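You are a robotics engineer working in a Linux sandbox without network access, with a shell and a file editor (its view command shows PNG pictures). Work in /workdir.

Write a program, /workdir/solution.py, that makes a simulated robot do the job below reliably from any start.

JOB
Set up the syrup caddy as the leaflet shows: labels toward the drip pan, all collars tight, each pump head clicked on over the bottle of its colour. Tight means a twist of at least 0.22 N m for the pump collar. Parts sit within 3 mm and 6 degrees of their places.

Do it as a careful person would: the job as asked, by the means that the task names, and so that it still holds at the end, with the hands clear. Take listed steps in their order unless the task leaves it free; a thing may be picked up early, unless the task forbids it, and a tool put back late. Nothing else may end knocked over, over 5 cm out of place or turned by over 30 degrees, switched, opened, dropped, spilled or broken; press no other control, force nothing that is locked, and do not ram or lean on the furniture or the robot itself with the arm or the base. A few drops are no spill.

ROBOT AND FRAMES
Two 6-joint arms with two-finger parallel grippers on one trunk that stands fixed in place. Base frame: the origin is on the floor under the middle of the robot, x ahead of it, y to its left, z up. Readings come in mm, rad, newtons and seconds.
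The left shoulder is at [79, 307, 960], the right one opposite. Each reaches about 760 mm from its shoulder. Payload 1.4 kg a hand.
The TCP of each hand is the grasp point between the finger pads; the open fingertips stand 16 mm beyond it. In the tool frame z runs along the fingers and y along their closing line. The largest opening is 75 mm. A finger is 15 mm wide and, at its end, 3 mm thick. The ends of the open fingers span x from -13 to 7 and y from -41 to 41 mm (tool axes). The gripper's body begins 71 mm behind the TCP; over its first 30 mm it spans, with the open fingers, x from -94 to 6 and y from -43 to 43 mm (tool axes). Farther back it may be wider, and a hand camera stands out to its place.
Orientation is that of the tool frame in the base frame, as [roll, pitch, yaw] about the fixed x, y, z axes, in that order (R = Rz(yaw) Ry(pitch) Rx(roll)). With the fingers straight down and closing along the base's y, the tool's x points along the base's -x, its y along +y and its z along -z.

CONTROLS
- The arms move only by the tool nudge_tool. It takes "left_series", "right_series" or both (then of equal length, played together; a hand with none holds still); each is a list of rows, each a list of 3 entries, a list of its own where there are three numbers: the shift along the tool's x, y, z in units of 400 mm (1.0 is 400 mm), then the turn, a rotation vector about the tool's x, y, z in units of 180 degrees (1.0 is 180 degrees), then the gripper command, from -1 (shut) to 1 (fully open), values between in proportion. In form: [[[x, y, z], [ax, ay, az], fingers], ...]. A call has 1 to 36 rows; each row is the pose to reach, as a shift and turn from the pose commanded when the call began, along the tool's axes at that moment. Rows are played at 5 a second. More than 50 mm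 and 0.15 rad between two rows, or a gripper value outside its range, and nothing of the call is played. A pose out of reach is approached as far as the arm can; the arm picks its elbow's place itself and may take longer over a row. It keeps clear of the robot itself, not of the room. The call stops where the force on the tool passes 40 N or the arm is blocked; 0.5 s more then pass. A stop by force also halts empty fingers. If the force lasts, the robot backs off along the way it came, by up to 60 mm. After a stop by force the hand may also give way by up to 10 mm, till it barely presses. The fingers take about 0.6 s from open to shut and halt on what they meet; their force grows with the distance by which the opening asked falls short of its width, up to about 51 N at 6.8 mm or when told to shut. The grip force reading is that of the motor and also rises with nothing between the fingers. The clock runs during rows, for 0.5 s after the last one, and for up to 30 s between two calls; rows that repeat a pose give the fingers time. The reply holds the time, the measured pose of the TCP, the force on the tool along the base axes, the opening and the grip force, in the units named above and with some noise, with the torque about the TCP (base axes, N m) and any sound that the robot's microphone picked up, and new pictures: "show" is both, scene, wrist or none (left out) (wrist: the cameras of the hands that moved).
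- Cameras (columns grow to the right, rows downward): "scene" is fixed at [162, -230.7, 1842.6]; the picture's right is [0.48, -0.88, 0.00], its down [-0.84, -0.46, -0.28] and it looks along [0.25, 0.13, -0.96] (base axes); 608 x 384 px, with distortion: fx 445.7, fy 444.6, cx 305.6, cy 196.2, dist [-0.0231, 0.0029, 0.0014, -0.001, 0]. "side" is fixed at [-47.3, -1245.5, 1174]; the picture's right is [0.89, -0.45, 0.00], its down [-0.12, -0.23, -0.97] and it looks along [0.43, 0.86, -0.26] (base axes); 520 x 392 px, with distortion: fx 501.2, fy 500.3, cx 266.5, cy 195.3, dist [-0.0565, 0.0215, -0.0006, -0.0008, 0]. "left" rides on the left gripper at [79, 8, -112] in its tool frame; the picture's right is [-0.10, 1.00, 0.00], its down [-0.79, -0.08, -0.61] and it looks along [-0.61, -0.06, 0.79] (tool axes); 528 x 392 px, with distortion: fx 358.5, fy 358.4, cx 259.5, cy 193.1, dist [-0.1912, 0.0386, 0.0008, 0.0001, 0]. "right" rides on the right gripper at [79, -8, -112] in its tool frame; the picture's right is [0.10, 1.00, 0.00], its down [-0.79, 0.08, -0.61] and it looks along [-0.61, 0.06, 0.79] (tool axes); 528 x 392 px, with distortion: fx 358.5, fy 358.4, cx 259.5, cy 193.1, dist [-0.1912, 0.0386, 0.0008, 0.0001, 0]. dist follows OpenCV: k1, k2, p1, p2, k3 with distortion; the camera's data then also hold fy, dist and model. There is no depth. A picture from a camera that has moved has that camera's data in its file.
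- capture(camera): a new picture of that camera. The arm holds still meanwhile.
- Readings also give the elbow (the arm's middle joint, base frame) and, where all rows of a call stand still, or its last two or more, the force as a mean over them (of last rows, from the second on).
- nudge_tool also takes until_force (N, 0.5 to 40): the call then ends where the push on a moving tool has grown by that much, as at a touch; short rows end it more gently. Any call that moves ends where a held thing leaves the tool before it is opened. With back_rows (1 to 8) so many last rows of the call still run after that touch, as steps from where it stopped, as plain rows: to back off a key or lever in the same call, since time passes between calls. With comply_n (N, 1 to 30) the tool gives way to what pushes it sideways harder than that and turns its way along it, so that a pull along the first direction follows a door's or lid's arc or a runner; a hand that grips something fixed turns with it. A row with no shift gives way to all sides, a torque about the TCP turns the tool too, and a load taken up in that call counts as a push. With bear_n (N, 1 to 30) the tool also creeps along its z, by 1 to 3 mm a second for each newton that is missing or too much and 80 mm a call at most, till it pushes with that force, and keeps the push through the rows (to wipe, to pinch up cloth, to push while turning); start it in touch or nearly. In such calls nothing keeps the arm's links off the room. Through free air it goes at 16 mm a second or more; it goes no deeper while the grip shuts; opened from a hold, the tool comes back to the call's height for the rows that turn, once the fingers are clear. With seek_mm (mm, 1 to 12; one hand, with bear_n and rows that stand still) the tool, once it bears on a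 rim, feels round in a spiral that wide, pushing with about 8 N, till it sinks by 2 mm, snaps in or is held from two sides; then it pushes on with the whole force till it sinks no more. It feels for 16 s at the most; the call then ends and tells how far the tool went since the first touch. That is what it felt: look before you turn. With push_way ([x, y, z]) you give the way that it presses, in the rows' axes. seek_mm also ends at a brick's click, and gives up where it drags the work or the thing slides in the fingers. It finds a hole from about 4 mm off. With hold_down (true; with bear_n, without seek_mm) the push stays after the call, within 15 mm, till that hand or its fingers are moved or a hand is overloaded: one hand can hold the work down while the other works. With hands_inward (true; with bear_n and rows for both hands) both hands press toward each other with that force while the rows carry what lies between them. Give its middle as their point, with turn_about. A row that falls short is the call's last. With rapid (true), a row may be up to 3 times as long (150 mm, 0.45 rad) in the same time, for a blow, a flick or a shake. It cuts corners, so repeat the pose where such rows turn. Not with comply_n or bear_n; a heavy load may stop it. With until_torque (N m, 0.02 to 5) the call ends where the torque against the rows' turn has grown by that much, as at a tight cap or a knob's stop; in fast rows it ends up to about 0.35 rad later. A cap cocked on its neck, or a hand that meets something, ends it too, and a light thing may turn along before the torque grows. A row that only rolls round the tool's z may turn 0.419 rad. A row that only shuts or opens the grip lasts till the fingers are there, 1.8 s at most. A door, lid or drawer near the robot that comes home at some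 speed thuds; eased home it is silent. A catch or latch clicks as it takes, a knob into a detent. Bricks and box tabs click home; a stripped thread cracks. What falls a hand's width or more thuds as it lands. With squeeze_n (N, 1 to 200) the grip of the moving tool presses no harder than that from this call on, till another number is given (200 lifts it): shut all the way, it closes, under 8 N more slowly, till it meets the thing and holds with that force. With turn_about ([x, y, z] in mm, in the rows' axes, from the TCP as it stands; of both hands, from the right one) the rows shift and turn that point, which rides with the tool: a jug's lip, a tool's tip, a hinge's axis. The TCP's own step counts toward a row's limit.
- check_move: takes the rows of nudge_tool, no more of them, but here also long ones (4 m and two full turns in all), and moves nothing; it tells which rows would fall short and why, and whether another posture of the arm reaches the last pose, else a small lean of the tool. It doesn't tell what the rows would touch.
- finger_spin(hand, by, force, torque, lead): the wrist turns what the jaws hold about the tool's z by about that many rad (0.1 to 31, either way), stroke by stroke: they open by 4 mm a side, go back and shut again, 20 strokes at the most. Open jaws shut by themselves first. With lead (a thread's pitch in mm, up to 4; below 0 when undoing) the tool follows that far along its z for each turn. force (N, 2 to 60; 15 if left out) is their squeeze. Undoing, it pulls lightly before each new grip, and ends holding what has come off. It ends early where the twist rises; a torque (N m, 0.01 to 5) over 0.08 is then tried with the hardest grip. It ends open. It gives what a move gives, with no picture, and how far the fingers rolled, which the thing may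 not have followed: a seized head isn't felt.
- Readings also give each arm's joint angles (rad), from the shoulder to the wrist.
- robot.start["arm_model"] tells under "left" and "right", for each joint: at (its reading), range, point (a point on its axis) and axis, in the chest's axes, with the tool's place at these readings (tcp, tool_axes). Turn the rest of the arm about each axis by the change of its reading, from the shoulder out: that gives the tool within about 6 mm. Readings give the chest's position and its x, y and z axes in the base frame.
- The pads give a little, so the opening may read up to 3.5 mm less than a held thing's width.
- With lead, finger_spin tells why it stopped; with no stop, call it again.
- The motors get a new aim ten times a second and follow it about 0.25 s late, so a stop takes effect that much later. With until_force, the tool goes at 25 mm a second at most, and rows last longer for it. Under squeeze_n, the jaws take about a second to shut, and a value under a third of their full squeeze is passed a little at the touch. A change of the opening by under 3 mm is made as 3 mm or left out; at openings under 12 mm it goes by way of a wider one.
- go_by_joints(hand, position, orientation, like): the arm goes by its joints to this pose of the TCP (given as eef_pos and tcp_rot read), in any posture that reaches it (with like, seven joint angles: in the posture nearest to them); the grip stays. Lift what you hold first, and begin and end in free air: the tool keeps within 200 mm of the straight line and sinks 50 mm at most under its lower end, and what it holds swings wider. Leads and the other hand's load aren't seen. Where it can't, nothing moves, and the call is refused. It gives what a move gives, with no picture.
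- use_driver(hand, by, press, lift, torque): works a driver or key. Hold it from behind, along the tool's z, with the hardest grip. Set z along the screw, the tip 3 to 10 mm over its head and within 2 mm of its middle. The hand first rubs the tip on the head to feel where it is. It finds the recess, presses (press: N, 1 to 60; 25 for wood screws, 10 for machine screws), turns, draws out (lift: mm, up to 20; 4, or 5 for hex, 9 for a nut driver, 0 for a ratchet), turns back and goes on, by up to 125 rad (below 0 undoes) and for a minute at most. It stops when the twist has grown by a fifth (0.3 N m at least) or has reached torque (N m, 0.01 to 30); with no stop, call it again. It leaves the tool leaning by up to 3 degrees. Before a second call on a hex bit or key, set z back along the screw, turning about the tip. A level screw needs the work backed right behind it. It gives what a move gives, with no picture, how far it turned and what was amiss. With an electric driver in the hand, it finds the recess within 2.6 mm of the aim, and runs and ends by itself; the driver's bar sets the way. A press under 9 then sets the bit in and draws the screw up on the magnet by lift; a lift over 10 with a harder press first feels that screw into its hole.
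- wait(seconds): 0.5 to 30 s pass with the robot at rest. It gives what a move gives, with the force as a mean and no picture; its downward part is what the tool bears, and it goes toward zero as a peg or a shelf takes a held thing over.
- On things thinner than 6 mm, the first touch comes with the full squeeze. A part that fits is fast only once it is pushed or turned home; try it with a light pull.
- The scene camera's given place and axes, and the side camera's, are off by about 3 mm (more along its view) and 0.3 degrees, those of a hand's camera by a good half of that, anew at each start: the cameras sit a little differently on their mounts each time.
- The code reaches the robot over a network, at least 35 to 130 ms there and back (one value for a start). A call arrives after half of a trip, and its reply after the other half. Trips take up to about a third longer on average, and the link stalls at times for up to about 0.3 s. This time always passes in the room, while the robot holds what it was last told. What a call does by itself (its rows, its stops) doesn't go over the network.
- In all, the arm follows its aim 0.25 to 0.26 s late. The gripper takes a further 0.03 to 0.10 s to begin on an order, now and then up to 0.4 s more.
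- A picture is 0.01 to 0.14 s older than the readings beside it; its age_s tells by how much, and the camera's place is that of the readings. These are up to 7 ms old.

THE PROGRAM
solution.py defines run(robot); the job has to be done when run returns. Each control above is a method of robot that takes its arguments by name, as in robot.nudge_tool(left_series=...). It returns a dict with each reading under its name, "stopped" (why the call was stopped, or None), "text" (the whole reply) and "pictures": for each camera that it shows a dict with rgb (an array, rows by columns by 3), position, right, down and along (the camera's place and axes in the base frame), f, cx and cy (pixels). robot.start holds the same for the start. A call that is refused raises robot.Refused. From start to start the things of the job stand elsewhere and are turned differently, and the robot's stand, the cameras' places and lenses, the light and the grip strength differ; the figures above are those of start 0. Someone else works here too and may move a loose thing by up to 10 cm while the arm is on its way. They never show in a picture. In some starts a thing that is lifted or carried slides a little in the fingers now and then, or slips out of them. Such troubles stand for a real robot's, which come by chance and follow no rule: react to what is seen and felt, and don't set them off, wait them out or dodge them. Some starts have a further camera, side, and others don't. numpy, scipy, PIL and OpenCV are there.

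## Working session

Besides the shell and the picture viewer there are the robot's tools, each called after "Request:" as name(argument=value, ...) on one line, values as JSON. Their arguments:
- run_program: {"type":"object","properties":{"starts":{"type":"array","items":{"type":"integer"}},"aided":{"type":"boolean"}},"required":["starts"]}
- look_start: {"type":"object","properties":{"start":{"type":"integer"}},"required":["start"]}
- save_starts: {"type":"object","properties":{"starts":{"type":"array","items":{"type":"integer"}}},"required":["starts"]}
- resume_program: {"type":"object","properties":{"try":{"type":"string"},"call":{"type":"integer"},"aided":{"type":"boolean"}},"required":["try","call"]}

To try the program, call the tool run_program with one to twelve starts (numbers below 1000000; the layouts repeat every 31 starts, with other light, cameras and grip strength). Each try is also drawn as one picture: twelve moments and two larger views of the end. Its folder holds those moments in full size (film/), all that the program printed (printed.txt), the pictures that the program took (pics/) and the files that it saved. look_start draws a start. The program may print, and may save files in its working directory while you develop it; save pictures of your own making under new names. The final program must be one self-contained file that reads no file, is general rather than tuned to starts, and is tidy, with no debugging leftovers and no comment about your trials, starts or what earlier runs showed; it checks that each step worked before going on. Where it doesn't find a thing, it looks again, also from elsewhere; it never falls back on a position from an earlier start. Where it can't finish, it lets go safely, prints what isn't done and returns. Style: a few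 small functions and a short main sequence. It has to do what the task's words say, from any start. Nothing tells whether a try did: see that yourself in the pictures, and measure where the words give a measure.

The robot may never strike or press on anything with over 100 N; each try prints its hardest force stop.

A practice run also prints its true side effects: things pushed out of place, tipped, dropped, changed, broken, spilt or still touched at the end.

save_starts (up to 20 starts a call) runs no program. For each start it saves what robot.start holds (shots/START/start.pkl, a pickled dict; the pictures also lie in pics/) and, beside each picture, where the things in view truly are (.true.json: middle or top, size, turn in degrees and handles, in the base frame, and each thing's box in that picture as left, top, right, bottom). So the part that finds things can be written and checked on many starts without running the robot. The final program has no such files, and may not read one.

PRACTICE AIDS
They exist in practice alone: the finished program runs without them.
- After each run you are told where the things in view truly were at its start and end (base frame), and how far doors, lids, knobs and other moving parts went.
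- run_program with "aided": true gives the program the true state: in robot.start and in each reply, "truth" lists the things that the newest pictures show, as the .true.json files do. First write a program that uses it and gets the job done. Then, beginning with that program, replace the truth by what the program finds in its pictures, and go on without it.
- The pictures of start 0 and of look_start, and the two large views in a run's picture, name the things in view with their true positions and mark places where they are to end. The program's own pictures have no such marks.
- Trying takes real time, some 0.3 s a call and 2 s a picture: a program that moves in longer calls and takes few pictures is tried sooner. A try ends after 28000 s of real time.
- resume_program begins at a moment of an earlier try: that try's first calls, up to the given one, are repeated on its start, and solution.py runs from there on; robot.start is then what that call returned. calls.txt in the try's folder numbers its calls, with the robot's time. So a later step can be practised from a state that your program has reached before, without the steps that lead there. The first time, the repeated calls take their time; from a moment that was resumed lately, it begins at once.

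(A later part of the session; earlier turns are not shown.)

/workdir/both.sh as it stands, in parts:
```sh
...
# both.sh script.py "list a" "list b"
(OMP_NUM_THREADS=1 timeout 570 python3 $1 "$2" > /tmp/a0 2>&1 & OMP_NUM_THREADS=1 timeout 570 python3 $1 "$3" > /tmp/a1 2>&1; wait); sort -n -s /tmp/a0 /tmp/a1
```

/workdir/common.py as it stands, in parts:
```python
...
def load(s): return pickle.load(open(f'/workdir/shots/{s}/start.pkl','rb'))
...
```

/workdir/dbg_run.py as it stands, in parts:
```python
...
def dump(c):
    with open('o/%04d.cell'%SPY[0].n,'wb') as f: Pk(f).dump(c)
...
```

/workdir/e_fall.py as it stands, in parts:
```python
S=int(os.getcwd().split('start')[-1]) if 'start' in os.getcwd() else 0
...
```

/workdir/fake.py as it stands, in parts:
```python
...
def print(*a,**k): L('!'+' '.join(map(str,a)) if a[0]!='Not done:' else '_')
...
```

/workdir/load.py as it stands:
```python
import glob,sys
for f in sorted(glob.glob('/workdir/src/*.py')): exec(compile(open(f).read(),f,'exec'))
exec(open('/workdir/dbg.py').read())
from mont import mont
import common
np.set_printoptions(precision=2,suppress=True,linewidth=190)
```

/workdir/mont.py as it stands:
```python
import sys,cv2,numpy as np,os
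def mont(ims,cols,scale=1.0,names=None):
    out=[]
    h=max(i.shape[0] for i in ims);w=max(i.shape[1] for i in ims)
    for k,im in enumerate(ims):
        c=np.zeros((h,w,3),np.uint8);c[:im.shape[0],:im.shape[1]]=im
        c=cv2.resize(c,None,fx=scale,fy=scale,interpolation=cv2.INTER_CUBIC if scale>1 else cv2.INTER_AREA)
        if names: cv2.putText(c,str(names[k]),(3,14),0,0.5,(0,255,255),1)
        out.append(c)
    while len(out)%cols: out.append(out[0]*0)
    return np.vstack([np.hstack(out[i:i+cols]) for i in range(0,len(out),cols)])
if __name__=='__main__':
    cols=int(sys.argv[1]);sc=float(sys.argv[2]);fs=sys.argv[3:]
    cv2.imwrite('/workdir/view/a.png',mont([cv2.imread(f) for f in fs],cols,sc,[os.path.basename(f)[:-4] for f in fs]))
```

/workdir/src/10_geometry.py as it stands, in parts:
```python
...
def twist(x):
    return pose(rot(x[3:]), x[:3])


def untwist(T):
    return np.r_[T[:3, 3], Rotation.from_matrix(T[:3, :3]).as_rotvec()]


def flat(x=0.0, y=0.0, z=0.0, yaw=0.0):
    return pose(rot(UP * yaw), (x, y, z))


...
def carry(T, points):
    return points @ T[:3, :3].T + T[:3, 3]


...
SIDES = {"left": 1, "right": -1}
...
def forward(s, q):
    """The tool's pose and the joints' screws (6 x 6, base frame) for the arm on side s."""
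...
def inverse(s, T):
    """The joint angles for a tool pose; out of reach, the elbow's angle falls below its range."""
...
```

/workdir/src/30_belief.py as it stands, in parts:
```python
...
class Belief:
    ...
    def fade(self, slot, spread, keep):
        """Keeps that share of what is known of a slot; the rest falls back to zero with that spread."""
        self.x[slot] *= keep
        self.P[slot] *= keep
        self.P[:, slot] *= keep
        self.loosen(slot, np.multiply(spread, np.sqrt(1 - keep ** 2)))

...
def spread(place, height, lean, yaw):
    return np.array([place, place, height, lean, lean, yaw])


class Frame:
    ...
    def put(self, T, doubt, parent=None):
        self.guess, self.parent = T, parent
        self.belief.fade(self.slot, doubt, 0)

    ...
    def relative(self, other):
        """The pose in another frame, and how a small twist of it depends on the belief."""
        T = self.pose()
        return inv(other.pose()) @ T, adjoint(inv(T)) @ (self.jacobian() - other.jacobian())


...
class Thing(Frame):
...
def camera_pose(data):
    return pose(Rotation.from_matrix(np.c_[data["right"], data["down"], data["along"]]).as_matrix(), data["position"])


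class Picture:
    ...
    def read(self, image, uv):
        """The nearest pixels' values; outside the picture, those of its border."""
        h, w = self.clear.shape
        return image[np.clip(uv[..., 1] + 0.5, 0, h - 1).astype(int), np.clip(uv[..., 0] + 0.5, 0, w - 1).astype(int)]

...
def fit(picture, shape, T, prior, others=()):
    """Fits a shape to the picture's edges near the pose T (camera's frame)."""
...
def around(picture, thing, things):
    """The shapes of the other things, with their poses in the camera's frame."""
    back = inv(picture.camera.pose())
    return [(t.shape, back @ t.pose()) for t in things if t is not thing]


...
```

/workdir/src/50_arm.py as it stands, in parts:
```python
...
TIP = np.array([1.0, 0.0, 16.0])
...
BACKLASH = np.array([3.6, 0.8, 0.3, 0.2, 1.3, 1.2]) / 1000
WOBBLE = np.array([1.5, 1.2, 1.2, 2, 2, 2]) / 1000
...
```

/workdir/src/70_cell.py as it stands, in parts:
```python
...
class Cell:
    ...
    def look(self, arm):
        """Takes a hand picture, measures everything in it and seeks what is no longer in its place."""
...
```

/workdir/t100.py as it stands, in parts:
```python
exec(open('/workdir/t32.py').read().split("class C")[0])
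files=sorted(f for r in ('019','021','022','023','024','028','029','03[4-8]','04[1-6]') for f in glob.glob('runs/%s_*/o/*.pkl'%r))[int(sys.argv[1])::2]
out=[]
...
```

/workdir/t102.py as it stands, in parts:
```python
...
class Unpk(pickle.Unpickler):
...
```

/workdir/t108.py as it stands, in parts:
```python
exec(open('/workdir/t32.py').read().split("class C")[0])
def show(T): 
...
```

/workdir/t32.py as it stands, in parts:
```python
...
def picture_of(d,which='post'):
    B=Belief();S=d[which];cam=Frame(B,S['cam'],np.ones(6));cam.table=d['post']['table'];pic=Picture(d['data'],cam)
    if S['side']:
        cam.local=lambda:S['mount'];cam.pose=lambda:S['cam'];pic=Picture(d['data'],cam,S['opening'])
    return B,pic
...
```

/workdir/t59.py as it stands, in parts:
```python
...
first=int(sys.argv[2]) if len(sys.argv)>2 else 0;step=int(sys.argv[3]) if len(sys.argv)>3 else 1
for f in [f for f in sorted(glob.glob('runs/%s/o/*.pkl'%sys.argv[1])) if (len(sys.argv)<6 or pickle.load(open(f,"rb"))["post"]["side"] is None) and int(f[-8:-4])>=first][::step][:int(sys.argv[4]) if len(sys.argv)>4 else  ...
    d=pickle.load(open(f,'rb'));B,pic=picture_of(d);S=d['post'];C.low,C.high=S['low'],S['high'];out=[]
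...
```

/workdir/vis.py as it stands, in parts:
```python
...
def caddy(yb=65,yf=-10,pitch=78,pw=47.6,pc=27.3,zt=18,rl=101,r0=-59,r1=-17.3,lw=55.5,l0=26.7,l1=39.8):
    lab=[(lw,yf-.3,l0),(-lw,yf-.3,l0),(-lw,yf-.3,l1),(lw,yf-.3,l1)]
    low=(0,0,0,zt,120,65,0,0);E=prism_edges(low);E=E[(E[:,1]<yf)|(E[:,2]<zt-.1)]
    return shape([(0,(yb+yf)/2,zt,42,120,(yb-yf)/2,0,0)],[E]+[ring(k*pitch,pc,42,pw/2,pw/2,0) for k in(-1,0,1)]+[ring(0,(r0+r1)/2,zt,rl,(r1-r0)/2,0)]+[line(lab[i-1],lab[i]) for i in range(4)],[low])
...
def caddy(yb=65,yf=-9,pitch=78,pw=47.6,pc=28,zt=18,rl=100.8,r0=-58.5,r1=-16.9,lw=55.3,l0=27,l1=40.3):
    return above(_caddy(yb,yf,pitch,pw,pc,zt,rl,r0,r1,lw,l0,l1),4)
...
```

```bash
cd /workdir && sed -n '1,/class C/p' t32.py; cat > t109.py <<'EOF'
exec(open('/workdir/t32.py').read().split("class C")[0])
import sys
for run in sys.argv[1:]:
  print(run)
  for f in sorted(glob.glob('runs/%s/o/*.pkl'%run)):
    d=pickle.load(open(f,'rb'));S=d['pre']
    if not S['side']: continue
    B,pic=picture_of(d);pic.camera.guess=S['cam'];ts=[]
    for (k,c,T,*_) in d['post']['things']:
        t=Thing(B,k,c);t.put(T,np.ones(6)*1e-3);ts.append(t)
    cad=[t for t in ts if t.kind=='caddy'];pre=[x for x in S['things'] if x[0]=='caddy']
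    if not cad or not pre: continue
    cad=cad[0];T=inv(S['cam'])@pre[0][2]
    r=fit(pic,cad.shape,T,np.diag(spread(6,4,0.02,0.02)**2),around(pic,cad,ts))
    if r is None or r.share<0.1: continue
    q=inverse(SIDES[S['side']],S['tool'])
    near=carry(inv(pre[0][2]),carry(S['tool'],TIP))*[1,1,0];near=np.clip(near,[-100,-50,19],[100,50,19])
    print(f[-8:-4],S['side'][0],'q',q.round(2),'held' if any(x[3] for x in S['things']) else '    ','agr %.2f'%r.agreement,'was',[None if x[4] is None else round(x[4],2) for x in d['post']['things'] if x[0]=='caddy'],'shift',(carry(twist(r.twist),near)-near).round(1),(r.twist[3:]*57.3).round(1),'sd',np.sqrt(np.diag(pre[0][5]))[:3].round(1))
EOF
python3 t109.py 050_start43 047_start43 2>&1 | cut -c1-200
```

```text
"""find() scores on saved pictures: true hit (colour/agreement) and the best false alternative"""
exec(open('/workdir/load.py').read())
def picture_of(d,which='post'):
    B=Belief();S=d[which];cam=Frame(B,S['cam'],np.ones(6));cam.table=d['post']['table'];pic=Picture(d['data'],cam)
    if S['side']:
        cam.local=lambda:S['mount'];cam.pose=lambda:S['cam'];pic=Picture(d['data'],cam,S['opening'])
    return B,pic
def scores(pic,t,others,low,high):
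    got=[];f=fit;m=match
    r=find(pic,t,others,(low+high)/2,(high-low)/2);return r
class C: room=Cell.room
050_start43
0005 l q [0.7  0.39 1.62 0.61 1.58 0.02]      agr 0.66 was [np.float64(0.66)] shift [ 3.6  2.2 -1.7] [-0.9 -1.3 -0.9] sd [20.9 20.5 16.5]
0007 l q [0.1  0.06 2.06 0.67 1.58 0.02]      agr 0.68 was [np.float64(0.68)] shift [-2.  -3.4 -3.4] [-0.3  0.6 -0.1] sd [2.4 3.6 3.3]
0010 r q [0.44 0.32 1.57 0.9  1.58 0.02]      agr 0.72 was [np.float64(0.72)] shift [-3.3 -2.6 -4.7] [-1.7  2.2 -2.5] sd [19.2 23.3 12.9]
0012 r q [0.59 0.15 1.95 0.69 1.58 0.02]      agr 0.67 was [np.float64(0.67)] shift [ 1.8  0.3 -0.9] [-0.1 -0.  -0.1] sd [1.7 1.4 1.6]
0015 r q [ 0.31  0.31  2.11  0.72  1.31 -1.6 ]      agr 0.72 was [np.float64(0.76)] shift [ 5.8 -3.9 -5.4] [ 0.3 -0.4 -0.3] sd [2.7 3.2 1.8]
0033 r q [0.5  0.18 1.98 0.63 1.58 0.02]      agr 0.67 was [np.float64(0.67)] shift [-0.2  0.5  1.3] [ 0.2 -0.   0.1] sd [1.4 1.4 1.2]
0036 r q [ 0.4   0.6   1.67  0.7   1.26 -1.08]      agr 0.69 was [np.float64(0.55)] shift [7.5 1.3 0.2] [0.3 0.4 0.1] sd [1.4 1.2 1.1]
0038 r q [ 0.39  0.66  1.72  0.6   1.26 -1.1 ]      agr 0.47 was [np.float64(0.47)] shift [-3.4 -2.1 -8.5] [0.4 1.2 0.4] sd [0.9 0.8 0.8]
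0048 r q [0.48 0.16 2.01 0.61 1.57 0.02]      agr 0.66 was [np.float64(0.66)] shift [ 0.5 -0.   1. ] [-0.  -0.1 -0. ] sd [1.3 1.2 1.1]
0051 r q [0.54 0.45 1.96 0.27 1.81 0.45]      agr 0.71 was [np.float64(0.69)] shift [-0.4  2.  -1. ] [-0.1 -0.2 -0.2] sd [1.2 1.3 1. ]
0053 r q [0.53 0.54 1.94 0.19 1.81 0.43]      agr 0.67 was [np.float64(0.67)] shift [-0.1  0.4 -0.3] [ 0.  -0.2 -0.2] sd [0.8 0.8 0.7]
0062 r q [0.51 0.15 2.01 0.63 1.58 0.02]      agr 0.66 was [np.float64(0.66)] shift [-0.3 -0.4  0.4] [ 0.  -0.1  0. ] sd [1.2 1.1 1.1]
0065 r q [ 0.42  0.6   1.7   0.71  1.25 -1.16]      agr 0.71 was [np.float64(0.57)] shift [9.6 1.2 0.1] [ 0.3  0.3 -0. ] sd [1.1 1.1 0.9]
0067 r q [ 0.41  0.64  1.74  0.62  1.24 -1.19]      agr 0.67 was [np.float64(0.56)] shift [10.2  0.2 -0.2] [ 0.2  0.1 -0. ] sd [0.8 0.7 0.7]
0084 r q [0.52 0.16 2.   0.63 1.58 0.02]      agr 0.67 was [np.float64(0.67)] shift [0.4 0.1 0.4] [ 0. -0.  0.] sd [1.2 1.1 1. ]
0087 r q [ 0.41  0.6   1.69  0.73  1.24 -1.2 ]      agr 0.72 was [np.float64(0.56)] shift [10.1  1.1 -0. ] [0.1 0.4 0.1] sd [1.1 1.  0.9]
0089 r q [ 0.4   0.65  1.72  0.63  1.24 -1.21]      agr 0.65 was [np.float64(0.55)] shift [10.5  0.2  0.4] [ 0.3  0.3 -0.1] sd [0.8 0.7 0.7]
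0107 r q [0.51 0.15 2.01 0.63 1.58 0.02]      agr 0.65 was [np.float64(0.65)] shift [-0.1 -0.1  0.6] [ 0.  -0.1  0. ] sd [1.2 1.1 1. ]
0110 r q [ 0.4   0.61  1.67  0.75  1.24 -1.22]      agr 0.72 was [np.float64(0.55)] shift [10.   0.8 -0. ] [0.1 0.4 0. ] sd [1.1 1.  0.9]
0112 r q [ 0.39  0.66  1.71  0.66  1.23 -1.23]      agr 0.68 was [np.float64(0.56)] shift [10.3 -0.1  0.3] [ 0.1  0.3 -0. ] sd [0.8 0.7 0.7]
0118 r q [ 0.43  0.82  1.4   0.66  1.29 -1.21] held agr 0.69 was [np.float64(0.4)] shift [13.6  0.4  1.8] [-1.   0.4  0.2] sd [1.  1.  0.8]
0125 r q [ 0.17  0.46  2.07  0.4   1.3  -0.86] held agr 0.57 was [np.float64(0.58)] shift [ 6.2 -0.4  1.7] [ 0.7  0.  -0.3] sd [1.2 1.1 1. ]
0131 r q [ 0.15  0.33  2.07  0.54  1.31 -0.89]      agr 0.60 was [np.float64(0.59)] shift [ 3.6 -2.8  1.1] [ 0.3  0.1 -0.2] sd [1.1 1.1 1. ]
0134 r q [ 0.26 -0.13  2.29  0.62  1.58  0.03]      agr 0.66 was [np.float64(0.66)] shift [-2.5 -0.5  0.9] [ 0.1 -0.1 -0.3] sd [1.3 1.3 1.3]
0137 r q [ 0.21  0.4   2.02  0.57  1.37 -0.84]      agr 0.48 was [np.float64(0.55)] shift [ -1.3 -10.   -5.5] [ 1.3 -0.5 -0.6] sd [1.1 1.1 1. ]
0143 r q [ 0.44 -0.15  2.32  0.62  1.58  0.03]      agr 0.68 was [np.float64(0.68)] shift [-2.1 -1.5  0.1] [-0.1 -0.  -0.2] sd [1.3 1.2 1.2]
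0146 r q [ 0.35  0.36  2.05  0.54  1.36 -0.71]      agr 0.58 was [np.float64(0.58)] shift [ 3.8 -2.4  1.1] [ 0.1  0.2 -0.3] sd [1.1 1.  0.9]
0148 r q [ 0.36  0.45  2.08  0.43  1.37 -0.68]      agr 0.61 was [np.float64(0.6)] shift [ 3.7 -1.9  1.5] [0.3 0.4 0. ] sd [0.8 0.8 0.7]
0155 r q [ 0.45  0.84  1.36  0.72  1.38 -1.19] held agr 0.62 was [np.float64(0.48)] shift [10.2 -0.7  2.3] [-1.1  0.3 -0.2] sd [1.1 1.  0.8]
0168 r q [ 0.43  0.95  0.96  1.13  1.36 -1.19]      agr 0.83 was [np.float64(0.66)] shift [6.5 1.2 0.1] [-0.3  0.1 -0.2] sd [1.1 1.  0.8]
0171 r q [0.46 0.41 1.62 0.75 1.58 0.02]      agr 0.80 was [np.float64(0.81)] shift [ 0.3  0.3 -0.1] [ 0.  -0.  -0.1] sd [1.2 1.1 0.9]
047_start43
0005 l q [0.7  0.39 1.62 0.61 1.58 0.02]      agr 0.66 was [np.float64(0.66)] shift [ 4.   2.2 -1.6] [-0.8 -1.4 -1. ] sd [20.8 20.5 16.5]
0007 l q [0.1  0.05 2.07 0.67 1.58 0.02]      agr 0.67 was [np.float64(0.67)] shift [-2.1 -3.6 -3.7] [-0.4  0.6 -0.1] sd [2.4 3.6 3.3]
0010 r q [0.44 0.32 1.56 0.9  1.58 0.02]      agr 0.72 was [np.float64(0.71)] shift [-2.9 -2.6 -4.7] [-1.7  2.1 -2.5] sd [19.3 23.3 12.9]
0012 r q [0.59 0.15 1.96 0.68 1.58 0.02]      agr 0.66 was [np.float64(0.66)] shift [ 1.3  0.1 -0.5] [-0.   0.1 -0.1] sd [1.7 1.5 1.6]
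0015 r q [ 0.3   0.32  2.1   0.74  1.31 -1.6 ]      agr 0.73 was [np.float64(0.75)] shift [ 5.7 -4.2 -5.3] [ 0.3 -0.4 -0.3] sd [2.7 3.2 1.8]
0023 r q [ 0.46  0.86  1.35  0.72  1.39 -1.18] held agr 0.69 was [np.float64(0.41)] shift [8.5 2.  0.7] [-0.2  0.3  0.1] sd [1.6 1.3 1.4]
0030 r q [ 0.33  0.52  1.97  0.47  1.41 -0.71] held agr 0.63 was [np.float64(0.65)] shift [4.5 0.6 2. ] [0.1 0.3 0.1] sd [1.3 1.2 1.1]
0036 r q [ 0.28  0.39  1.99  0.57  1.36 -0.73]      agr 0.66 was [np.float64(0.66)] shift [ 1.3 -0.3  0.4] [ 0.1  0.  -0.1] sd [1.1 1.1 1. ]
0039 r q [ 0.37 -0.09  2.26  0.61  1.58  0.03]      agr 0.70 was [np.float64(0.7)] shift [ 0.1  1.  -0.2] [ 0.  -0.  -0.2] sd [1.4 1.4 1.4]
0042 r q [ 0.32  0.4   2.01  0.54  1.41 -0.7 ]      agr 0.63 was [np.float64(0.63)] shift [ 1.9 -0.4  0.9] [ 0.1 -0.  -0. ] sd [1.1 1.1 1. ]
0044 r q [ 0.33  0.48  2.03  0.44  1.4  -0.69]      agr 0.60 was [np.float64(0.6)] shift [ 0.8  0.2 -0.2] [ 0.2 -0.2 -0.3] sd [0.8 0.8 0.8]
0051 r q [ 0.46  0.85  1.37  0.72  1.38 -1.18] held agr 0.80 was [np.float64(0.74)] shift [1.7 0.2 2.5] [-0.6  0.2 -0.1] sd [1.1 1.  1. ]
0066 r q [ 0.42  0.93  1.04  1.08  1.33 -1.21]      agr 0.83 was [np.float64(0.84)] shift [0.1 0.5 0.2] [0.2 0.  0. ] sd [1.1 1.1 0.9]
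0069 r q [0.46 0.4  1.64 0.74 1.58 0.02]      agr 0.76 was [np.float64(0.76)] shift [-1.9 -0.1 -0.3] [0.1 0.1 0.1] sd [1.2 1.2 0.9]
```

```bash
cd /workdir && cat > t110.py <<'EOF'
exec(open('/workdir/t32.py').read().split("class C")[0])
import sys
from scipy.optimize import least_squares
run=sys.argv[1];obs=[]
for f in sorted(glob.glob('runs/%s/o/*.pkl'%run)):
    d=pickle.load(open(f,'rb'));S=d['pre']
    if S['side']!='right': continue
    B,pic=picture_of(d);pic.camera.guess=S['cam'];ts=[]
    for (k,c,T,*_) in d['post']['things']:
        t=Thing(B,k,c);t.put(T,np.ones(6)*1e-3);ts.append(t)
    cad=[t for t in ts if t.kind=='caddy'];pre=[x for x in S['things'] if x[0]=='caddy']
    if not cad or not pre: continue
    cad=cad[0];T=inv(S['cam'])@pre[0][2]
    r=max((fit(pic,cad.shape,T@flat(x),np.diag(spread(4,3,0.015,0.015)**2),around(pic,cad,ts)) for x in (0,8)),key=lambda r:r.agreement if r else 0)
    if r is None or r.share<0.1 or r.agreement<0.59: continue
    obs.append((f[-8:-4],camera_pose(d['data']),T@twist(r.twist),r.info,pre[0][2]))
c=Unpk(open(sorted(glob.glob('runs/%s/o/*.cell'%run))[1],'rb')).load();arm=c.arms[1];M=arm.camera.guess
C0=obs[-1][4];sd=np.r_[spread(3,3,.007,.004),[0.012,0.012,0.012,0.05,0.04,0.05],spread(1.5,3,.0025,.0025),spread(10,.3,.002,.05)]
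def res(x,show=False):
    p=x*sd;out=[x]
    for n,cam,T,info,_ in obs:
        q=inverse(-1,cam@inv(M));sag=[0,0.003*(0.6+np.sin(q[1])),0.005,0,0,0]
        F=arm.foot.guess@twist(p[:6])@inv(arm.foot.guess)@forward(-1,q+p[6:12]+sag)[0]@M@twist(p[12:18])
        e=untwist(inv(inv(F)@C0@twist(p[18:]))@T)
        W=inv(inv(info+1e-6*np.eye(6))+np.diag(spread(.8,.8,.004,.004)**2));out.append(np.linalg.cholesky((W+W.T)/2).T@e)
        if show: print(n,q.round(2),(e*[1,1,1,57.3,57.3,57.3]).round(1))
    return np.concatenate(out)
s=least_squares(res,np.zeros(24));res(s.x,True);print((s.x*sd).reshape(4,6)*[[1,1,1,1e3,1e3,1e3],[1e3]*6,[1,1,1,1e3,1e3,1e3],[1,1,1,1e3,1e3,1e3]]);print(s.x.reshape(4,6))
for f in sorted(glob.glob('runs/%s/o/*.cell'%run))[1:]:
    c=Unpk(open(f,'rb')).load();a=c.arms[1];x=c.belief.x;print(f[-9:],x[a.foot.slot]*[1,1,1,1e3,1e3,1e3],x[a.zero]*1e3,x[a.camera.slot]*[1,1,1,1e3,1e3,1e3])
EOF
python3 t110.py 050_start43 2>&1 | cut -c1-200
```

```text
Traceback (most recent call last):
  File "/workdir/t110.py", line 17, in <module>
    c=Unpk(open(sorted(glob.glob('runs/%s/o/*.cell'%run))[1],'rb')).load();arm=c.arms[1];M=arm.camera.guess
      ^^^^
NameError: name 'Unpk' is not defined
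```

```bash
cd /workdir && sed -i 's/^import sys$/import sys\nclass Unpk(pickle.Unpickler):\n    def persistent_load(s,k): return None if k=="spy" else globals()[k]/' t110.py && python3 t110.py 050_start43 2>&1 | cut -c1-200
```

```text
0010 [0.45 0.32 1.56 0.9  1.58 0.02] [ 2.   0.1 -0.2  0.   0.   0.3]
0012 [0.58 0.16 1.93 0.71 1.54 0.06] [ 1.3 -1.1  0.2 -0.2  0.2  0.2]
0015 [ 0.29  0.32  2.09  0.74  1.29 -1.55] [ 6.3 -5.   0.5  0.6 -0.2 -0.1]
0033 [0.5  0.19 1.97 0.65 1.56 0.08] [ 2.  -0.8  0.2 -0.1 -0.1  0.1]
0036 [ 0.4   0.6   1.66  0.72  1.24 -1.02] [ 5.4  0.9 -0.6  0.3  0.  -0.1]
0038 [ 0.4   0.66  1.71  0.62  1.24 -1.03] [-2.5  0.3 -1.   0.2 -0.  -0.1]
0048 [0.48 0.17 2.   0.64 1.55 0.08] [ 3.  -0.2  1.1 -0.1 -0.1 -0. ]
0051 [0.55 0.46 1.94 0.3  1.79 0.51] [ 2.7 -0.1 -0.5 -0.2  0.1 -0. ]
0053 [0.53 0.54 1.91 0.23 1.78 0.49] [-3.   0.6 -0.8 -0.1  0.1 -0.4]
0062 [0.5  0.16 1.99 0.66 1.55 0.08] [ 4.   0.2  0.6 -0.1  0.1 -0.2]
0065 [ 0.42  0.6   1.68  0.75  1.23 -1.11] [ 5.   0.8 -0.4  0.2  0.  -0.1]
0067 [ 0.41  0.65  1.71  0.65  1.22 -1.13] [-2.7  0.5 -0.5  0.3 -0.1 -0.2]
0084 [0.52 0.17 1.98 0.66 1.55 0.08] [ 1.5 -0.7  0.1 -0.1  0.   0.1]
0087 [ 0.41  0.6   1.66  0.76  1.22 -1.14] [-2.8  0.7 -0.6  0.2  0.1 -0.1]
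0089 [ 0.41  0.66  1.69  0.67  1.22 -1.15] [-2.7  0.9 -0.6  0.3 -0.1 -0.2]
0107 [0.52 0.15 1.99 0.66 1.55 0.08] [ 1.4 -0.9  0.2 -0.1 -0.   0.1]
0110 [ 0.4   0.61  1.64  0.78  1.21 -1.16] [ 5.   0.8 -0.6  0.2  0.1 -0.1]
0112 [ 0.4   0.66  1.69  0.69  1.21 -1.17] [-2.8  0.4 -0.5  0.3 -0.1 -0.2]
0118 [ 0.44  0.82  1.38  0.7   1.27 -1.14] [ 4.4 -1.3  2.4 -0.9 -0.1 -0. ]
0131 [ 0.15  0.33  2.04  0.57  1.29 -0.84] [-0.6  2.5  1.1  0.3 -0.3 -0.1]
0134 [ 0.26 -0.13  2.27  0.65  1.56  0.08] [-2.8  0.   1.6 -0.  -0.2  0.1]
0143 [ 0.44 -0.14  2.29  0.65  1.55  0.08] [-5.1 -1.1  1.6 -0.1 -0.   0.2]
0148 [ 0.37  0.45  2.05  0.47  1.36 -0.63] [-3.9 -0.3 -0.3  0.2 -0.1  0.3]
0155 [ 0.46  0.84  1.33  0.75  1.36 -1.13] [-4.7  0.   0.5 -0.   0.1  0.1]
0168 [ 0.43  0.96  0.92  1.17  1.34 -1.13] [-2.5  0.6 -0.4 -0.   0.1 -0.1]
0171 [0.47 0.42 1.59 0.79 1.56 0.07] [-5.1  0.   0.4  0.   0.   0.1]
[[ -0.9   -0.39   2.24  -5.75   5.76   0.04]
 [  0.34  -4.29 -13.62 -12.56  18.59 -54.59]
 [  0.56  -1.89   2.19   3.76  -0.66  -0.91]
 [ -3.51  10.23  -0.02   0.93   0.59  -4.33]]
[[-0.3  -0.13  0.75 -0.82  0.82  0.01]
 [ 0.03 -0.36 -1.14 -0.25  0.46 -1.09]
 [ 0.37 -1.26  0.73  1.5  -0.26 -0.36]
 [-0.35  1.02 -0.07  0.47  0.29 -0.09]]
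0012.cell [-3.35  1.23 -1.01 -0.13 -2.63  0.95] [  8.4   -4.38   0.37 -10.19  27.05 -50.61] [ 0.53 -0.26 -0.28 -0.2   0.05 -0.38]
0024.cell [-2.24  0.87  0.91 -8.29 -6.58 -0.5 ] [ -4.14   2.18   3.03 -23.88  11.31 -60.39] [ 5.29 -0.26 -3.77  1.17 -0.12 -2.76]
0075.cell [-2.23  1.62  0.87 -9.14 -7.76 -0.92] [ -9.9    2.78  12.6  -32.22   9.88 -63.34] [ 6.28  1.16 -5.34  1.36  1.8  -1.82]
0098.cell [-1.95  1.79  0.48 -8.47 -7.47 -0.92] [-10.23   2.8   12.51 -31.14  10.41 -64.6 ] [ 6.53  1.29 -5.55  0.37  2.12 -1.68]
0171.cell [-2.79  1.37 -3.31 -4.44 -2.71 -0.84] [ -8.55  -3.02   6.6  -20.12  16.41 -62.83] [ 6.42  2.85 -5.72 -0.41  1.82 -3.26]
```

```bash
cd /workdir && python3 - <<'EOF'
s=open('t110.py').read()
s=s.replace("r=max((fit(pic,cad.shape,T@flat(x),np.diag(spread(4,3,0.015,0.015)**2),around(pic,cad,ts)) for x in (0,8)),key=lambda r:r.agreement if r else 0)","r,T=max(((fit(pic,cad.shape,T@flat(x),np.diag(spread(4,3,0.015,0.015)**2),around(pic,cad,ts)),T@flat(x)) for x in (0,8)),key=lambda r:r[0].agreement if r[0] else 0)")
open('t110.py','w').write(s)
EOF
python3 t110.py 050_start43 2>&1 | cut -c1-200; sed -n '/^\[12 /,/^\[39 /p' runs/050_start43/say.txt | cut -c1-200 | tail -32; python3 mont.py 2 0.75 runs/050_start43/o/0015.jpg runs/050_start43/o/0017.jpg runs/050_start43/o/0036.jpg runs/050_start43/o/0038.jpg
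```

```text
0010 [0.45 0.32 1.56 0.9  1.58 0.02] [-1.1  0.  -0.3  0.  -0.   0.2]
0012 [0.58 0.16 1.93 0.71 1.54 0.06] [-0.8 -0.7  0.5 -0.   0.   0.1]
0015 [ 0.29  0.32  2.09  0.74  1.29 -1.55] [ 1.  -5.4 -0.3  0.4 -0.   0. ]
0033 [0.5  0.19 1.97 0.65 1.56 0.08] [-0.8 -0.7  0.1 -0.1 -0.2  0. ]
0036 [ 0.4   0.6   1.66  0.72  1.24 -1.02] [ 0.7  0.9 -0.6  0.1  0.  -0.1]
0038 [ 0.4   0.66  1.71  0.62  1.24 -1.03] [ 0.7  0.3 -0.8  0.1 -0.  -0.1]
0048 [0.48 0.17 2.   0.64 1.55 0.08] [ 0.2 -0.2  0.9 -0.1 -0.2 -0.1]
0051 [0.55 0.46 1.94 0.3  1.79 0.51] [-0.9 -0.5  0.  -0.1 -0.1 -0.1]
0053 [0.53 0.54 1.91 0.23 1.78 0.49] [ 1.1  0.1 -0.3 -0.1 -0.1 -0.5]
0062 [0.5  0.16 1.99 0.66 1.55 0.08] [ 1.3  0.3  0.4 -0.  -0.1 -0.3]
0065 [ 0.42  0.6   1.68  0.75  1.23 -1.11] [ 0.4  0.8 -0.3  0.1  0.  -0.1]
0067 [ 0.41  0.65  1.71  0.65  1.22 -1.13] [ 0.5  0.5 -0.3  0.2 -0.  -0.2]
0084 [0.52 0.17 1.98 0.66 1.55 0.08] [-1.  -0.5  0.1 -0.1 -0.1 -0. ]
0087 [ 0.41  0.6   1.66  0.76  1.22 -1.14] [ 0.5  0.6 -0.5  0.1  0.1 -0.1]
0089 [ 0.41  0.66  1.69  0.67  1.22 -1.15] [ 0.5  0.8 -0.5  0.2 -0.1 -0.2]
0107 [0.52 0.15 1.99 0.66 1.55 0.08] [-1.2 -0.7  0.1 -0.1 -0.2 -0. ]
0110 [ 0.4   0.61  1.64  0.78  1.21 -1.16] [ 0.3  0.8 -0.6  0.1  0.1 -0.1]
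0112 [ 0.4   0.66  1.69  0.69  1.21 -1.17] [ 0.3  0.4 -0.4  0.2 -0.1 -0.2]
0118 [ 0.44  0.82  1.38  0.7   1.27 -1.14] [-0.7 -1.3  2.9 -1.  -0.  -0. ]
0131 [ 0.15  0.33  2.04  0.57  1.29 -0.84] [ 1.6  2.   0.3  0.1  0.  -0.1]
0134 [ 0.26 -0.13  2.27  0.65  1.56  0.08] [ 1.4 -0.5  0.  -0.2 -0.1  0. ]
0143 [ 0.44 -0.14  2.29  0.65  1.55  0.08] [ 0.3 -0.9  0.6 -0.1 -0.1  0.1]
0148 [ 0.37  0.45  2.05  0.47  1.36 -0.63] [-0.5 -0.4 -0.4  0.1 -0.1  0.3]
0155 [ 0.46  0.84  1.33  0.75  1.36 -1.13] [-1.7  0.2  1.3 -0.1  0.1  0.1]
0168 [ 0.43  0.96  0.92  1.17  1.34 -1.13] [ 0.4  1.   0.4 -0.1  0.1 -0.1]
0171 [0.47 0.42 1.59 0.79 1.56 0.07] [-0.4 -0.   0.6  0.  -0.1  0. ]
[[ -0.68   0.1    0.78   7.85  -8.76   0.38]
 [  3.41  10.32  -7.5  -10.05  26.77 -51.06]
 [  0.33  -1.06   1.04   2.03  -2.08  -1.91]
 [  1.66   7.4   -0.01  -0.64  -0.51  -6.5 ]]
[[-0.23  0.03  0.26  1.12 -1.25  0.09]
 [ 0.28  0.86 -0.62 -0.2   0.67 -1.02]
 [ 0.22 -0.71  0.35  0.81 -0.83 -0.76]
 [ 0.17  0.74 -0.03 -0.32 -0.26 -0.13]]
0012.cell [-3.35  1.23 -1.01 -0.13 -2.63  0.95] [  8.4   -4.38   0.37 -10.19  27.05 -50.61] [ 0.53 -0.26 -0.28 -0.2   0.05 -0.38]
0024.cell [-2.24  0.87  0.91 -8.29 -6.58 -0.5 ] [ -4.14   2.18   3.03 -23.88  11.31 -60.39] [ 5.29 -0.26 -3.77  1.17 -0.12 -2.76]
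0075.cell [-2.23  1.62  0.87 -9.14 -7.76 -0.92] [ -9.9    2.78  12.6  -32.22   9.88 -63.34] [ 6.28  1.16 -5.34  1.36  1.8  -1.82]
0098.cell [-1.95  1.79  0.48 -8.47 -7.47 -0.92] [-10.23   2.8   12.51 -31.14  10.41 -64.6 ] [ 6.53  1.29 -5.55  0.37  2.12 -1.68]
0171.cell [-2.79  1.37 -3.31 -4.44 -2.71 -0.84] [ -8.55  -3.02   6.6  -20.12  16.41 -62.83] [ 6.42  2.85 -5.72 -0.41  1.82 -3.26]
[155 297s]   look pan q=0.60 | caddy 0.48 rel [-3.  -2.6 19.  -8.7 -1.1  1.4]
[158 301s]   lined [-0.2 -3.1 14.4 -8.2  0.2 -0.1]
[159 303s]    f [ 0.  0. -2.] [-0.   0.5  4.3 -7.1  0.1  0.1] tip[502.6 -87.3 768.5] lag[ -1.1  -2.5 -13.6] F[-1.7, 0.2, 4.6] M[-0.07, 0.12, 0.02] w39.4
[160 305s]    f [ 0.2 -2.  -2. ] [-13.6  -7.2   3.5  -8.6   1.7  -0.7] tip[511.  -99.9 767.6] lag[-1.8 -6.3  4.7] F[3.2, 1.7, -0.5] M[-0.01, 0.06, 0.05] w39.4
[161 307s]    f [-0.2  2.  -2. ] [-2.7 -5.5  0.6 -8.   0.7  0.3] tip[508.5 -89.3 764.8] lag[-8.5 21.4 -3.1] F[-1.2, -6.4, -0.3] M[0.1, -0.04, 0.14] w39.4
[161 307s]    h [-2.7 -5.5  0.6 -8.   0.7  0.3]
[162 309s]    f [-2.5 -0.2 -2. ] [-3.8 -2.8  0.8 -8.3  0.6  0.7] tip[505.9 -90.7 765. ] lag[-26.3   4.2   2.2] F[6.3, 0.0, -1.0] M[0.01, -0.04, 0.24] w39.4
[163 313s]    f [-1.5 -0.1 -3. ] [-3.4 -2.1 -5.  -0.8  1.   0.7] tip[506.7 -90.1 759.1] lag[-20.9  -1.8  -9.6] F[-0.9, -2.2, 1.4] M[-0.1, -0.07, 0.2] w39.4
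[164 315s]    h [-3.  -5.   1.4 -1.   0.8  0.3]
[164 315s]   fitted [-3.  -5.   1.4 -1.   0.8  0.3] tip[509.6 -89.5 765.4] lag[-4.1  2.6  1.1] F[-1.0, -0.4, -0.6] M[-0.08, -0.04, 0.02] w39.4
[168 319s]   find collar None [(1.46, 305, 68), (0.34, 253, 160)] was [304.8  77.9] 0.13
[168 319s]   look pan q=0.83 | caddy 0.66
[171 324s]   find bottle yellow [(1.04, 556, 281), (0.97, 566, 303)] was [555.8 288.6] 0.36
[171 324s]   look pan q=0.80 | caddy 0.81
[171 324s]   aslant pan q=0.80 est tilt 0.55
[171 324s]   viewed [ -1.1 -36.5  11.9   0.5   0.1  -0.3] 0.80 caddy
[171 324s] == retire real 326 cpu 49
[173 330s]      caddy q=0.81
[173 330s]      rack q=-
[173 330s]      pan q=0.80
[173 330s]      yellow bottle q=0.46 [ 0.   0.   0.  -0.9]
[173 330s]      red bottle q=- [-3.2  0.   0.   0. ]
[173 330s]      blue bottle q=0.86 [ 0.   0.   0.  -2.5]
[173 330s]      yellow head q=-
[173 330s]      red head q=-
[173 330s]      blue head q=0.77
[173 330s]      collar q=0.87
[173 330s]      collar q=-
[173 330s]      collar q=0.90
[173 330s]      pump q=-
[173 330s]      pump q=-
[173 330s]      pump q=-
```

View /workdir/view/a.png

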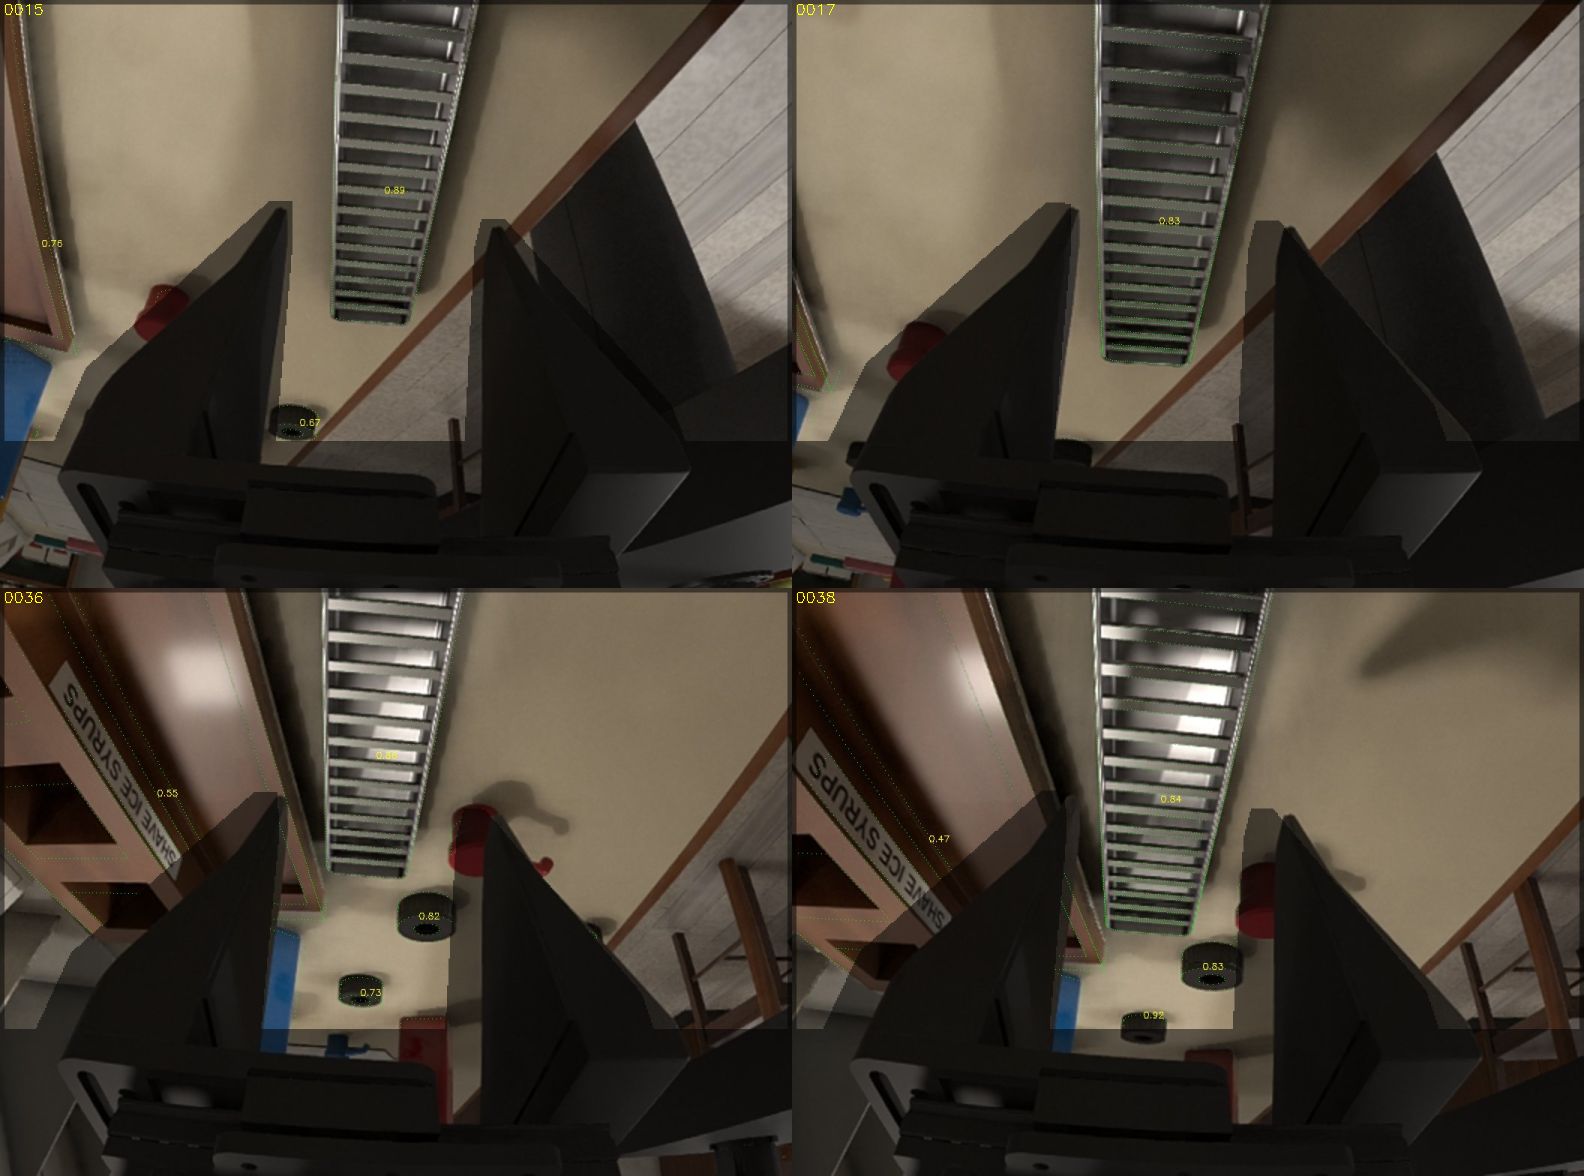

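```bash
cd /workdir && nproc && cat > t111.py <<'EOF'
import os;os.environ['OMP_NUM_THREADS']=os.environ['OPENBLAS_NUM_THREADS']='1'
exec(open('/workdir/t32.py').read().split("class C")[0])
cv2.setNumThreads(1)
def one(f):
    d=pickle.load(open(f,'rb'));S=d['post']
    if not S['side'] or int(f[-8:-4])<13: return
    B,pic=picture_of(d);pic.camera.guess=S['cam'];ts=[]
    for (k,c,T,*_) in S['things']:
        t=Thing(B,k,c);t.put(T,np.ones(6)*1e-3);ts.append(t)
    cad=[t for t in ts if t.kind=='caddy'];post=[x for x in S['things'] if x[0]=='caddy']
    if not cad or post[0][4] is None: return
    cad=cad[0];T=inv(S['cam'])@post[0][2]
    r,X=max(((fit(pic,cad.shape,T@flat(x),np.diag(spread(4,2,0.01,0.01)**2),around(pic,cad,ts)),flat(x)) for x in (-8,0,8)),key=lambda r:r[0].agreement if r[0] else 0)
    if r is None: return
    near=carry(inv(post[0][2]),carry(S['tool'],TIP))*[1,1,0];near=np.clip(near,[-100,-50,19],[100,50,19])
    return f,post[0][4],r.agreement,r.share,carry(X@twist(r.twist),near)-near,any(x[3] for x in S['things'])
from multiprocessing import Pool
fs=[f for r in ('038','041','042','043','044','046','047','048','050') for f in sorted(glob.glob('runs/%s_*/o/*.pkl'%r))]
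print(len(fs),flush=True)
with Pool(os.cpu_count()) as p: R=[r for r in p.map(one,fs,8) if r]
pickle.dump(R,open('t111.pkl','wb'))
EOF
timeout 570 python3 t111.py; python3 - <<'EOF'
import pickle,numpy as np,collections
R=pickle.load(open('/workdir/t111.pkl','rb'));print(len(R))
g=collections.defaultdict(list)
for f,a,b,sh,s,h in R: g[f.split('/')[1]].append((f[-8:-4],a,b,sh,s,h))
for k,v in g.items():
    bad=[x for x in v if x[2]>x[1]+0.08 and np.linalg.norm(x[4])>3]
    if bad: print(k,len(v),' | '.join('%s %.2f>%.2f sh%.2f %s%s'%(x[0],x[1],x[2],x[3],x[4].round().astype(int),'H'*x[5]) for x in bad[:7]),len(bad))
print(len(g))
EOF
```

```text
2
1309
893
038_start238 46 0086 0.38>0.47 sh0.32 [11 -4  0]H | 0114 0.54>0.71 sh0.32 [ 9  0 -1]H 2
038_start240 23 0017 0.58>0.71 sh0.21 [12 -5 -2] 1
042_start54 22 0019 0.61>0.72 sh0.22 [11 -5 -3] 1
043_start43 13 0023 0.43>0.66 sh0.30 [11  1 -1]H | 0036 0.67>0.82 sh0.52 [11  0 -2] | 0042 0.64>0.80 sh0.59 [11  0 -1] | 0044 0.57>0.77 sh0.47 [11  0 -1] | 0054 0.60>0.79 sh0.59 [11  0 -1] | 0056 0.54>0.76 sh0.46 [12  0  0] | 0066 0.64>0.82 sh0.57 [11  0 -1] 10
043_start54 13 0017 0.62>0.75 sh0.21 [14 -5 -2] 1
044_start51 16 0093 0.66>0.80 sh0.47 [3 0 1] 1
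046_start56 40 0125 0.56>0.82 sh0.30 [-4  4 -1]H | 0135 0.58>0.76 sh0.27 [-3  1  0]H | 0145 0.53>0.86 sh0.27 [-5  2 -1]H | 0168 0.59>0.79 sh0.27 [-6  2 -2]H | 0177 0.52>0.86 sh0.26 [-6  3 -1]H | 0201 0.60>0.81 sh0.26 [-4  2 -1]H | 0212 0.63>0.83 sh0.28 [-4  1 -1]H 24
047_start43 10 0023 0.41>0.69 sh0.32 [3 1 3]H 1
047_start59 9 0034 0.67>0.76 sh0.21 [14 -5 -3] | 0036 0.69>0.81 sh0.13 [14 -5 -2] 2
050_start43 27 0036 0.55>0.70 sh0.50 [10  0 -1] | 0038 0.47>0.62 sh0.38 [11  0  0] | 0065 0.57>0.71 sh0.41 [10  0  0] | 0067 0.56>0.67 sh0.35 [10  0  0] | 0087 0.56>0.73 sh0.45 [10  0  0] | 0089 0.55>0.65 sh0.35 [10  0  0] | 0110 0.55>0.72 sh0.45 [10  0  0] 11
56
```

```bash
cd /workdir && cat > t112.py <<'EOF'
exec(open('/workdir/t32.py').read().split("class C")[0])
import sys
class Unpk(pickle.Unpickler):
    def persistent_load(s,k): return None if k=="spy" else globals()[k]
def pose_arm(arm,d):
    q=inverse(arm.s,camera_pose(d['data'])@inv(arm.camera.guess))
    arm.play=np.clip(arm.play-(q-arm.q),-BACKLASH,BACKLASH);moved=np.abs(q-arm.q).max()
    arm.belief.fade(arm.wobble,WOBBLE,np.exp(-moved/0.3-0.45));arm.q=q
    return Picture(d['data'],arm.camera,d['pre']['opening'])
def caddy_err(c,pic):
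    T=c.caddy.relative(pic.camera)[0];others=[o for o in around(pic,c.caddy,[t for t in c.things if t is not c.pan])]
    r,X=max(((fit(pic,c.caddy.shape,T@flat(x),np.diag(spread(4,2,0.01,0.01)**2),others),flat(x)) for x in (-8,0,8)),key=lambda r:r[0].agreement if r[0] else 0)
    return r.agreement,untwist(X@twist(r.twist))[:3].round(1)
real_measure=measure
def measure(pic,t,*a):
    x=t.belief.x.copy();T0=t.relative(pic.camera)[0];C0=CC[0].caddy.relative(pic.camera)[0];r=real_measure(pic,t,*a)
    if r is not None and V: print('     ',t.name,'%.2f'%r,'moved',untwist(inv(T0)@t.relative(pic.camera)[0])[:3].round(1),'caddy moved',untwist(inv(C0)@CC[0].caddy.relative(pic.camera)[0])[:3].round(1))
    return r
CC=[None];V=1
for run,cellno,looks,probe in [('050_start43',12,(15,17),36),('043_start43',12,(15,17),23),('047_start43',12,(15,17),23)]:
    c=CC[0]=Unpk(open('runs/%s/o/%04d.cell'%(run,cellno),'rb')).load();arm=c.arms[1];print(run)
    for n in looks:
        pic=pose_arm(arm,pickle.load(open('runs/%s/o/%04d.pkl'%(run,n),'rb')));arm.picture=lambda:pic
        print('  ',n,'pan sd',np.sqrt(np.diag((lambda G:G@c.belief.P@G.T)(c.pan.relative(pic.camera)[1])))[:3].round(1));g=c.pan.guess;c.look(arm);print('   bars',untwist(inv(g)@c.pan.guess)[0].round())
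    print('  caddy err',caddy_err(c,pose_arm(arm,pickle.load(open('runs/%s/o/%04d.pkl'%(run,probe),'rb')))))
EOF
python3 t112.py 2>&1 | cut -c1-200
```

```text
050_start43
   15 pan sd [2.7 3.  1.1]
      caddy 0.76 moved [-0.4 -6.1 -2.3] caddy moved [-0.4 -6.1 -2.3]
      pan 0.77 moved [ 6.7 -3.9 -0.7] caddy moved [-6.7  1.5 -2.9]
      collar 0.54 moved [ 0.4 -0.2 -0.9] caddy moved [0.3 0.1 0.3]
   bars 0.0
   17 pan sd [0.9 0.9 0.8]
      pan 0.84 moved [ 0.2 -1.1 -0.1] caddy moved [-0.4  1.1  0.6]
   bars 0.0
  caddy err (np.float64(0.7111979222547433), array([10.3,  3.5,  0.3]))
043_start43
   15 pan sd [2.7 3.  1. ]
      caddy 0.68 moved [-0.3 -6.2 -2.2] caddy moved [-0.3 -6.2 -2.2]
      pan 0.63 moved [ 6.8 -3.2 -0.3] caddy moved [-6.4  1.  -2.5]
      collar 0.38 moved [ 0. -0. -0.] caddy moved [ 0. -0.  0.]
      collar 0.69 moved [ 0.3  0.1 -0. ] caddy moved [-0.  0. -0.]
   bars -11.0
   17 pan sd [0.9 1.1 0.8]
      pan 0.82 moved [ 0.6 -2.4  0. ] caddy moved [-1.3  2.   1.1]
   bars 0.0
  caddy err (np.float64(0.5365046032316785), array([11.6,  0.2,  3.1]))
047_start43
   15 pan sd [2.7 3.  1.1]
      caddy 0.75 moved [ 0.  -6.1 -2.4] caddy moved [ 0.  -6.1 -2.4]
      pan 0.78 moved [ 6.9 -4.1 -0.8] caddy moved [-7.   1.6 -3. ]
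      collar 0.43 moved [ 0.4 -0.1 -0.8] caddy moved [0.3 0.1 0.2]
      collar 0.71 moved [ 0.1 -0.   0.1] caddy moved [ 0. -0. -0.]
   bars -0.0
   17 pan sd [0.9 1.  0.8]
      pan 0.83 moved [ 0.3 -1.   0.1] caddy moved [-0.5  0.9  0.7]
   bars -0.0
  caddy err (np.float64(0.6001267584695392), array([10.9,  0.4,  3.7]))
```

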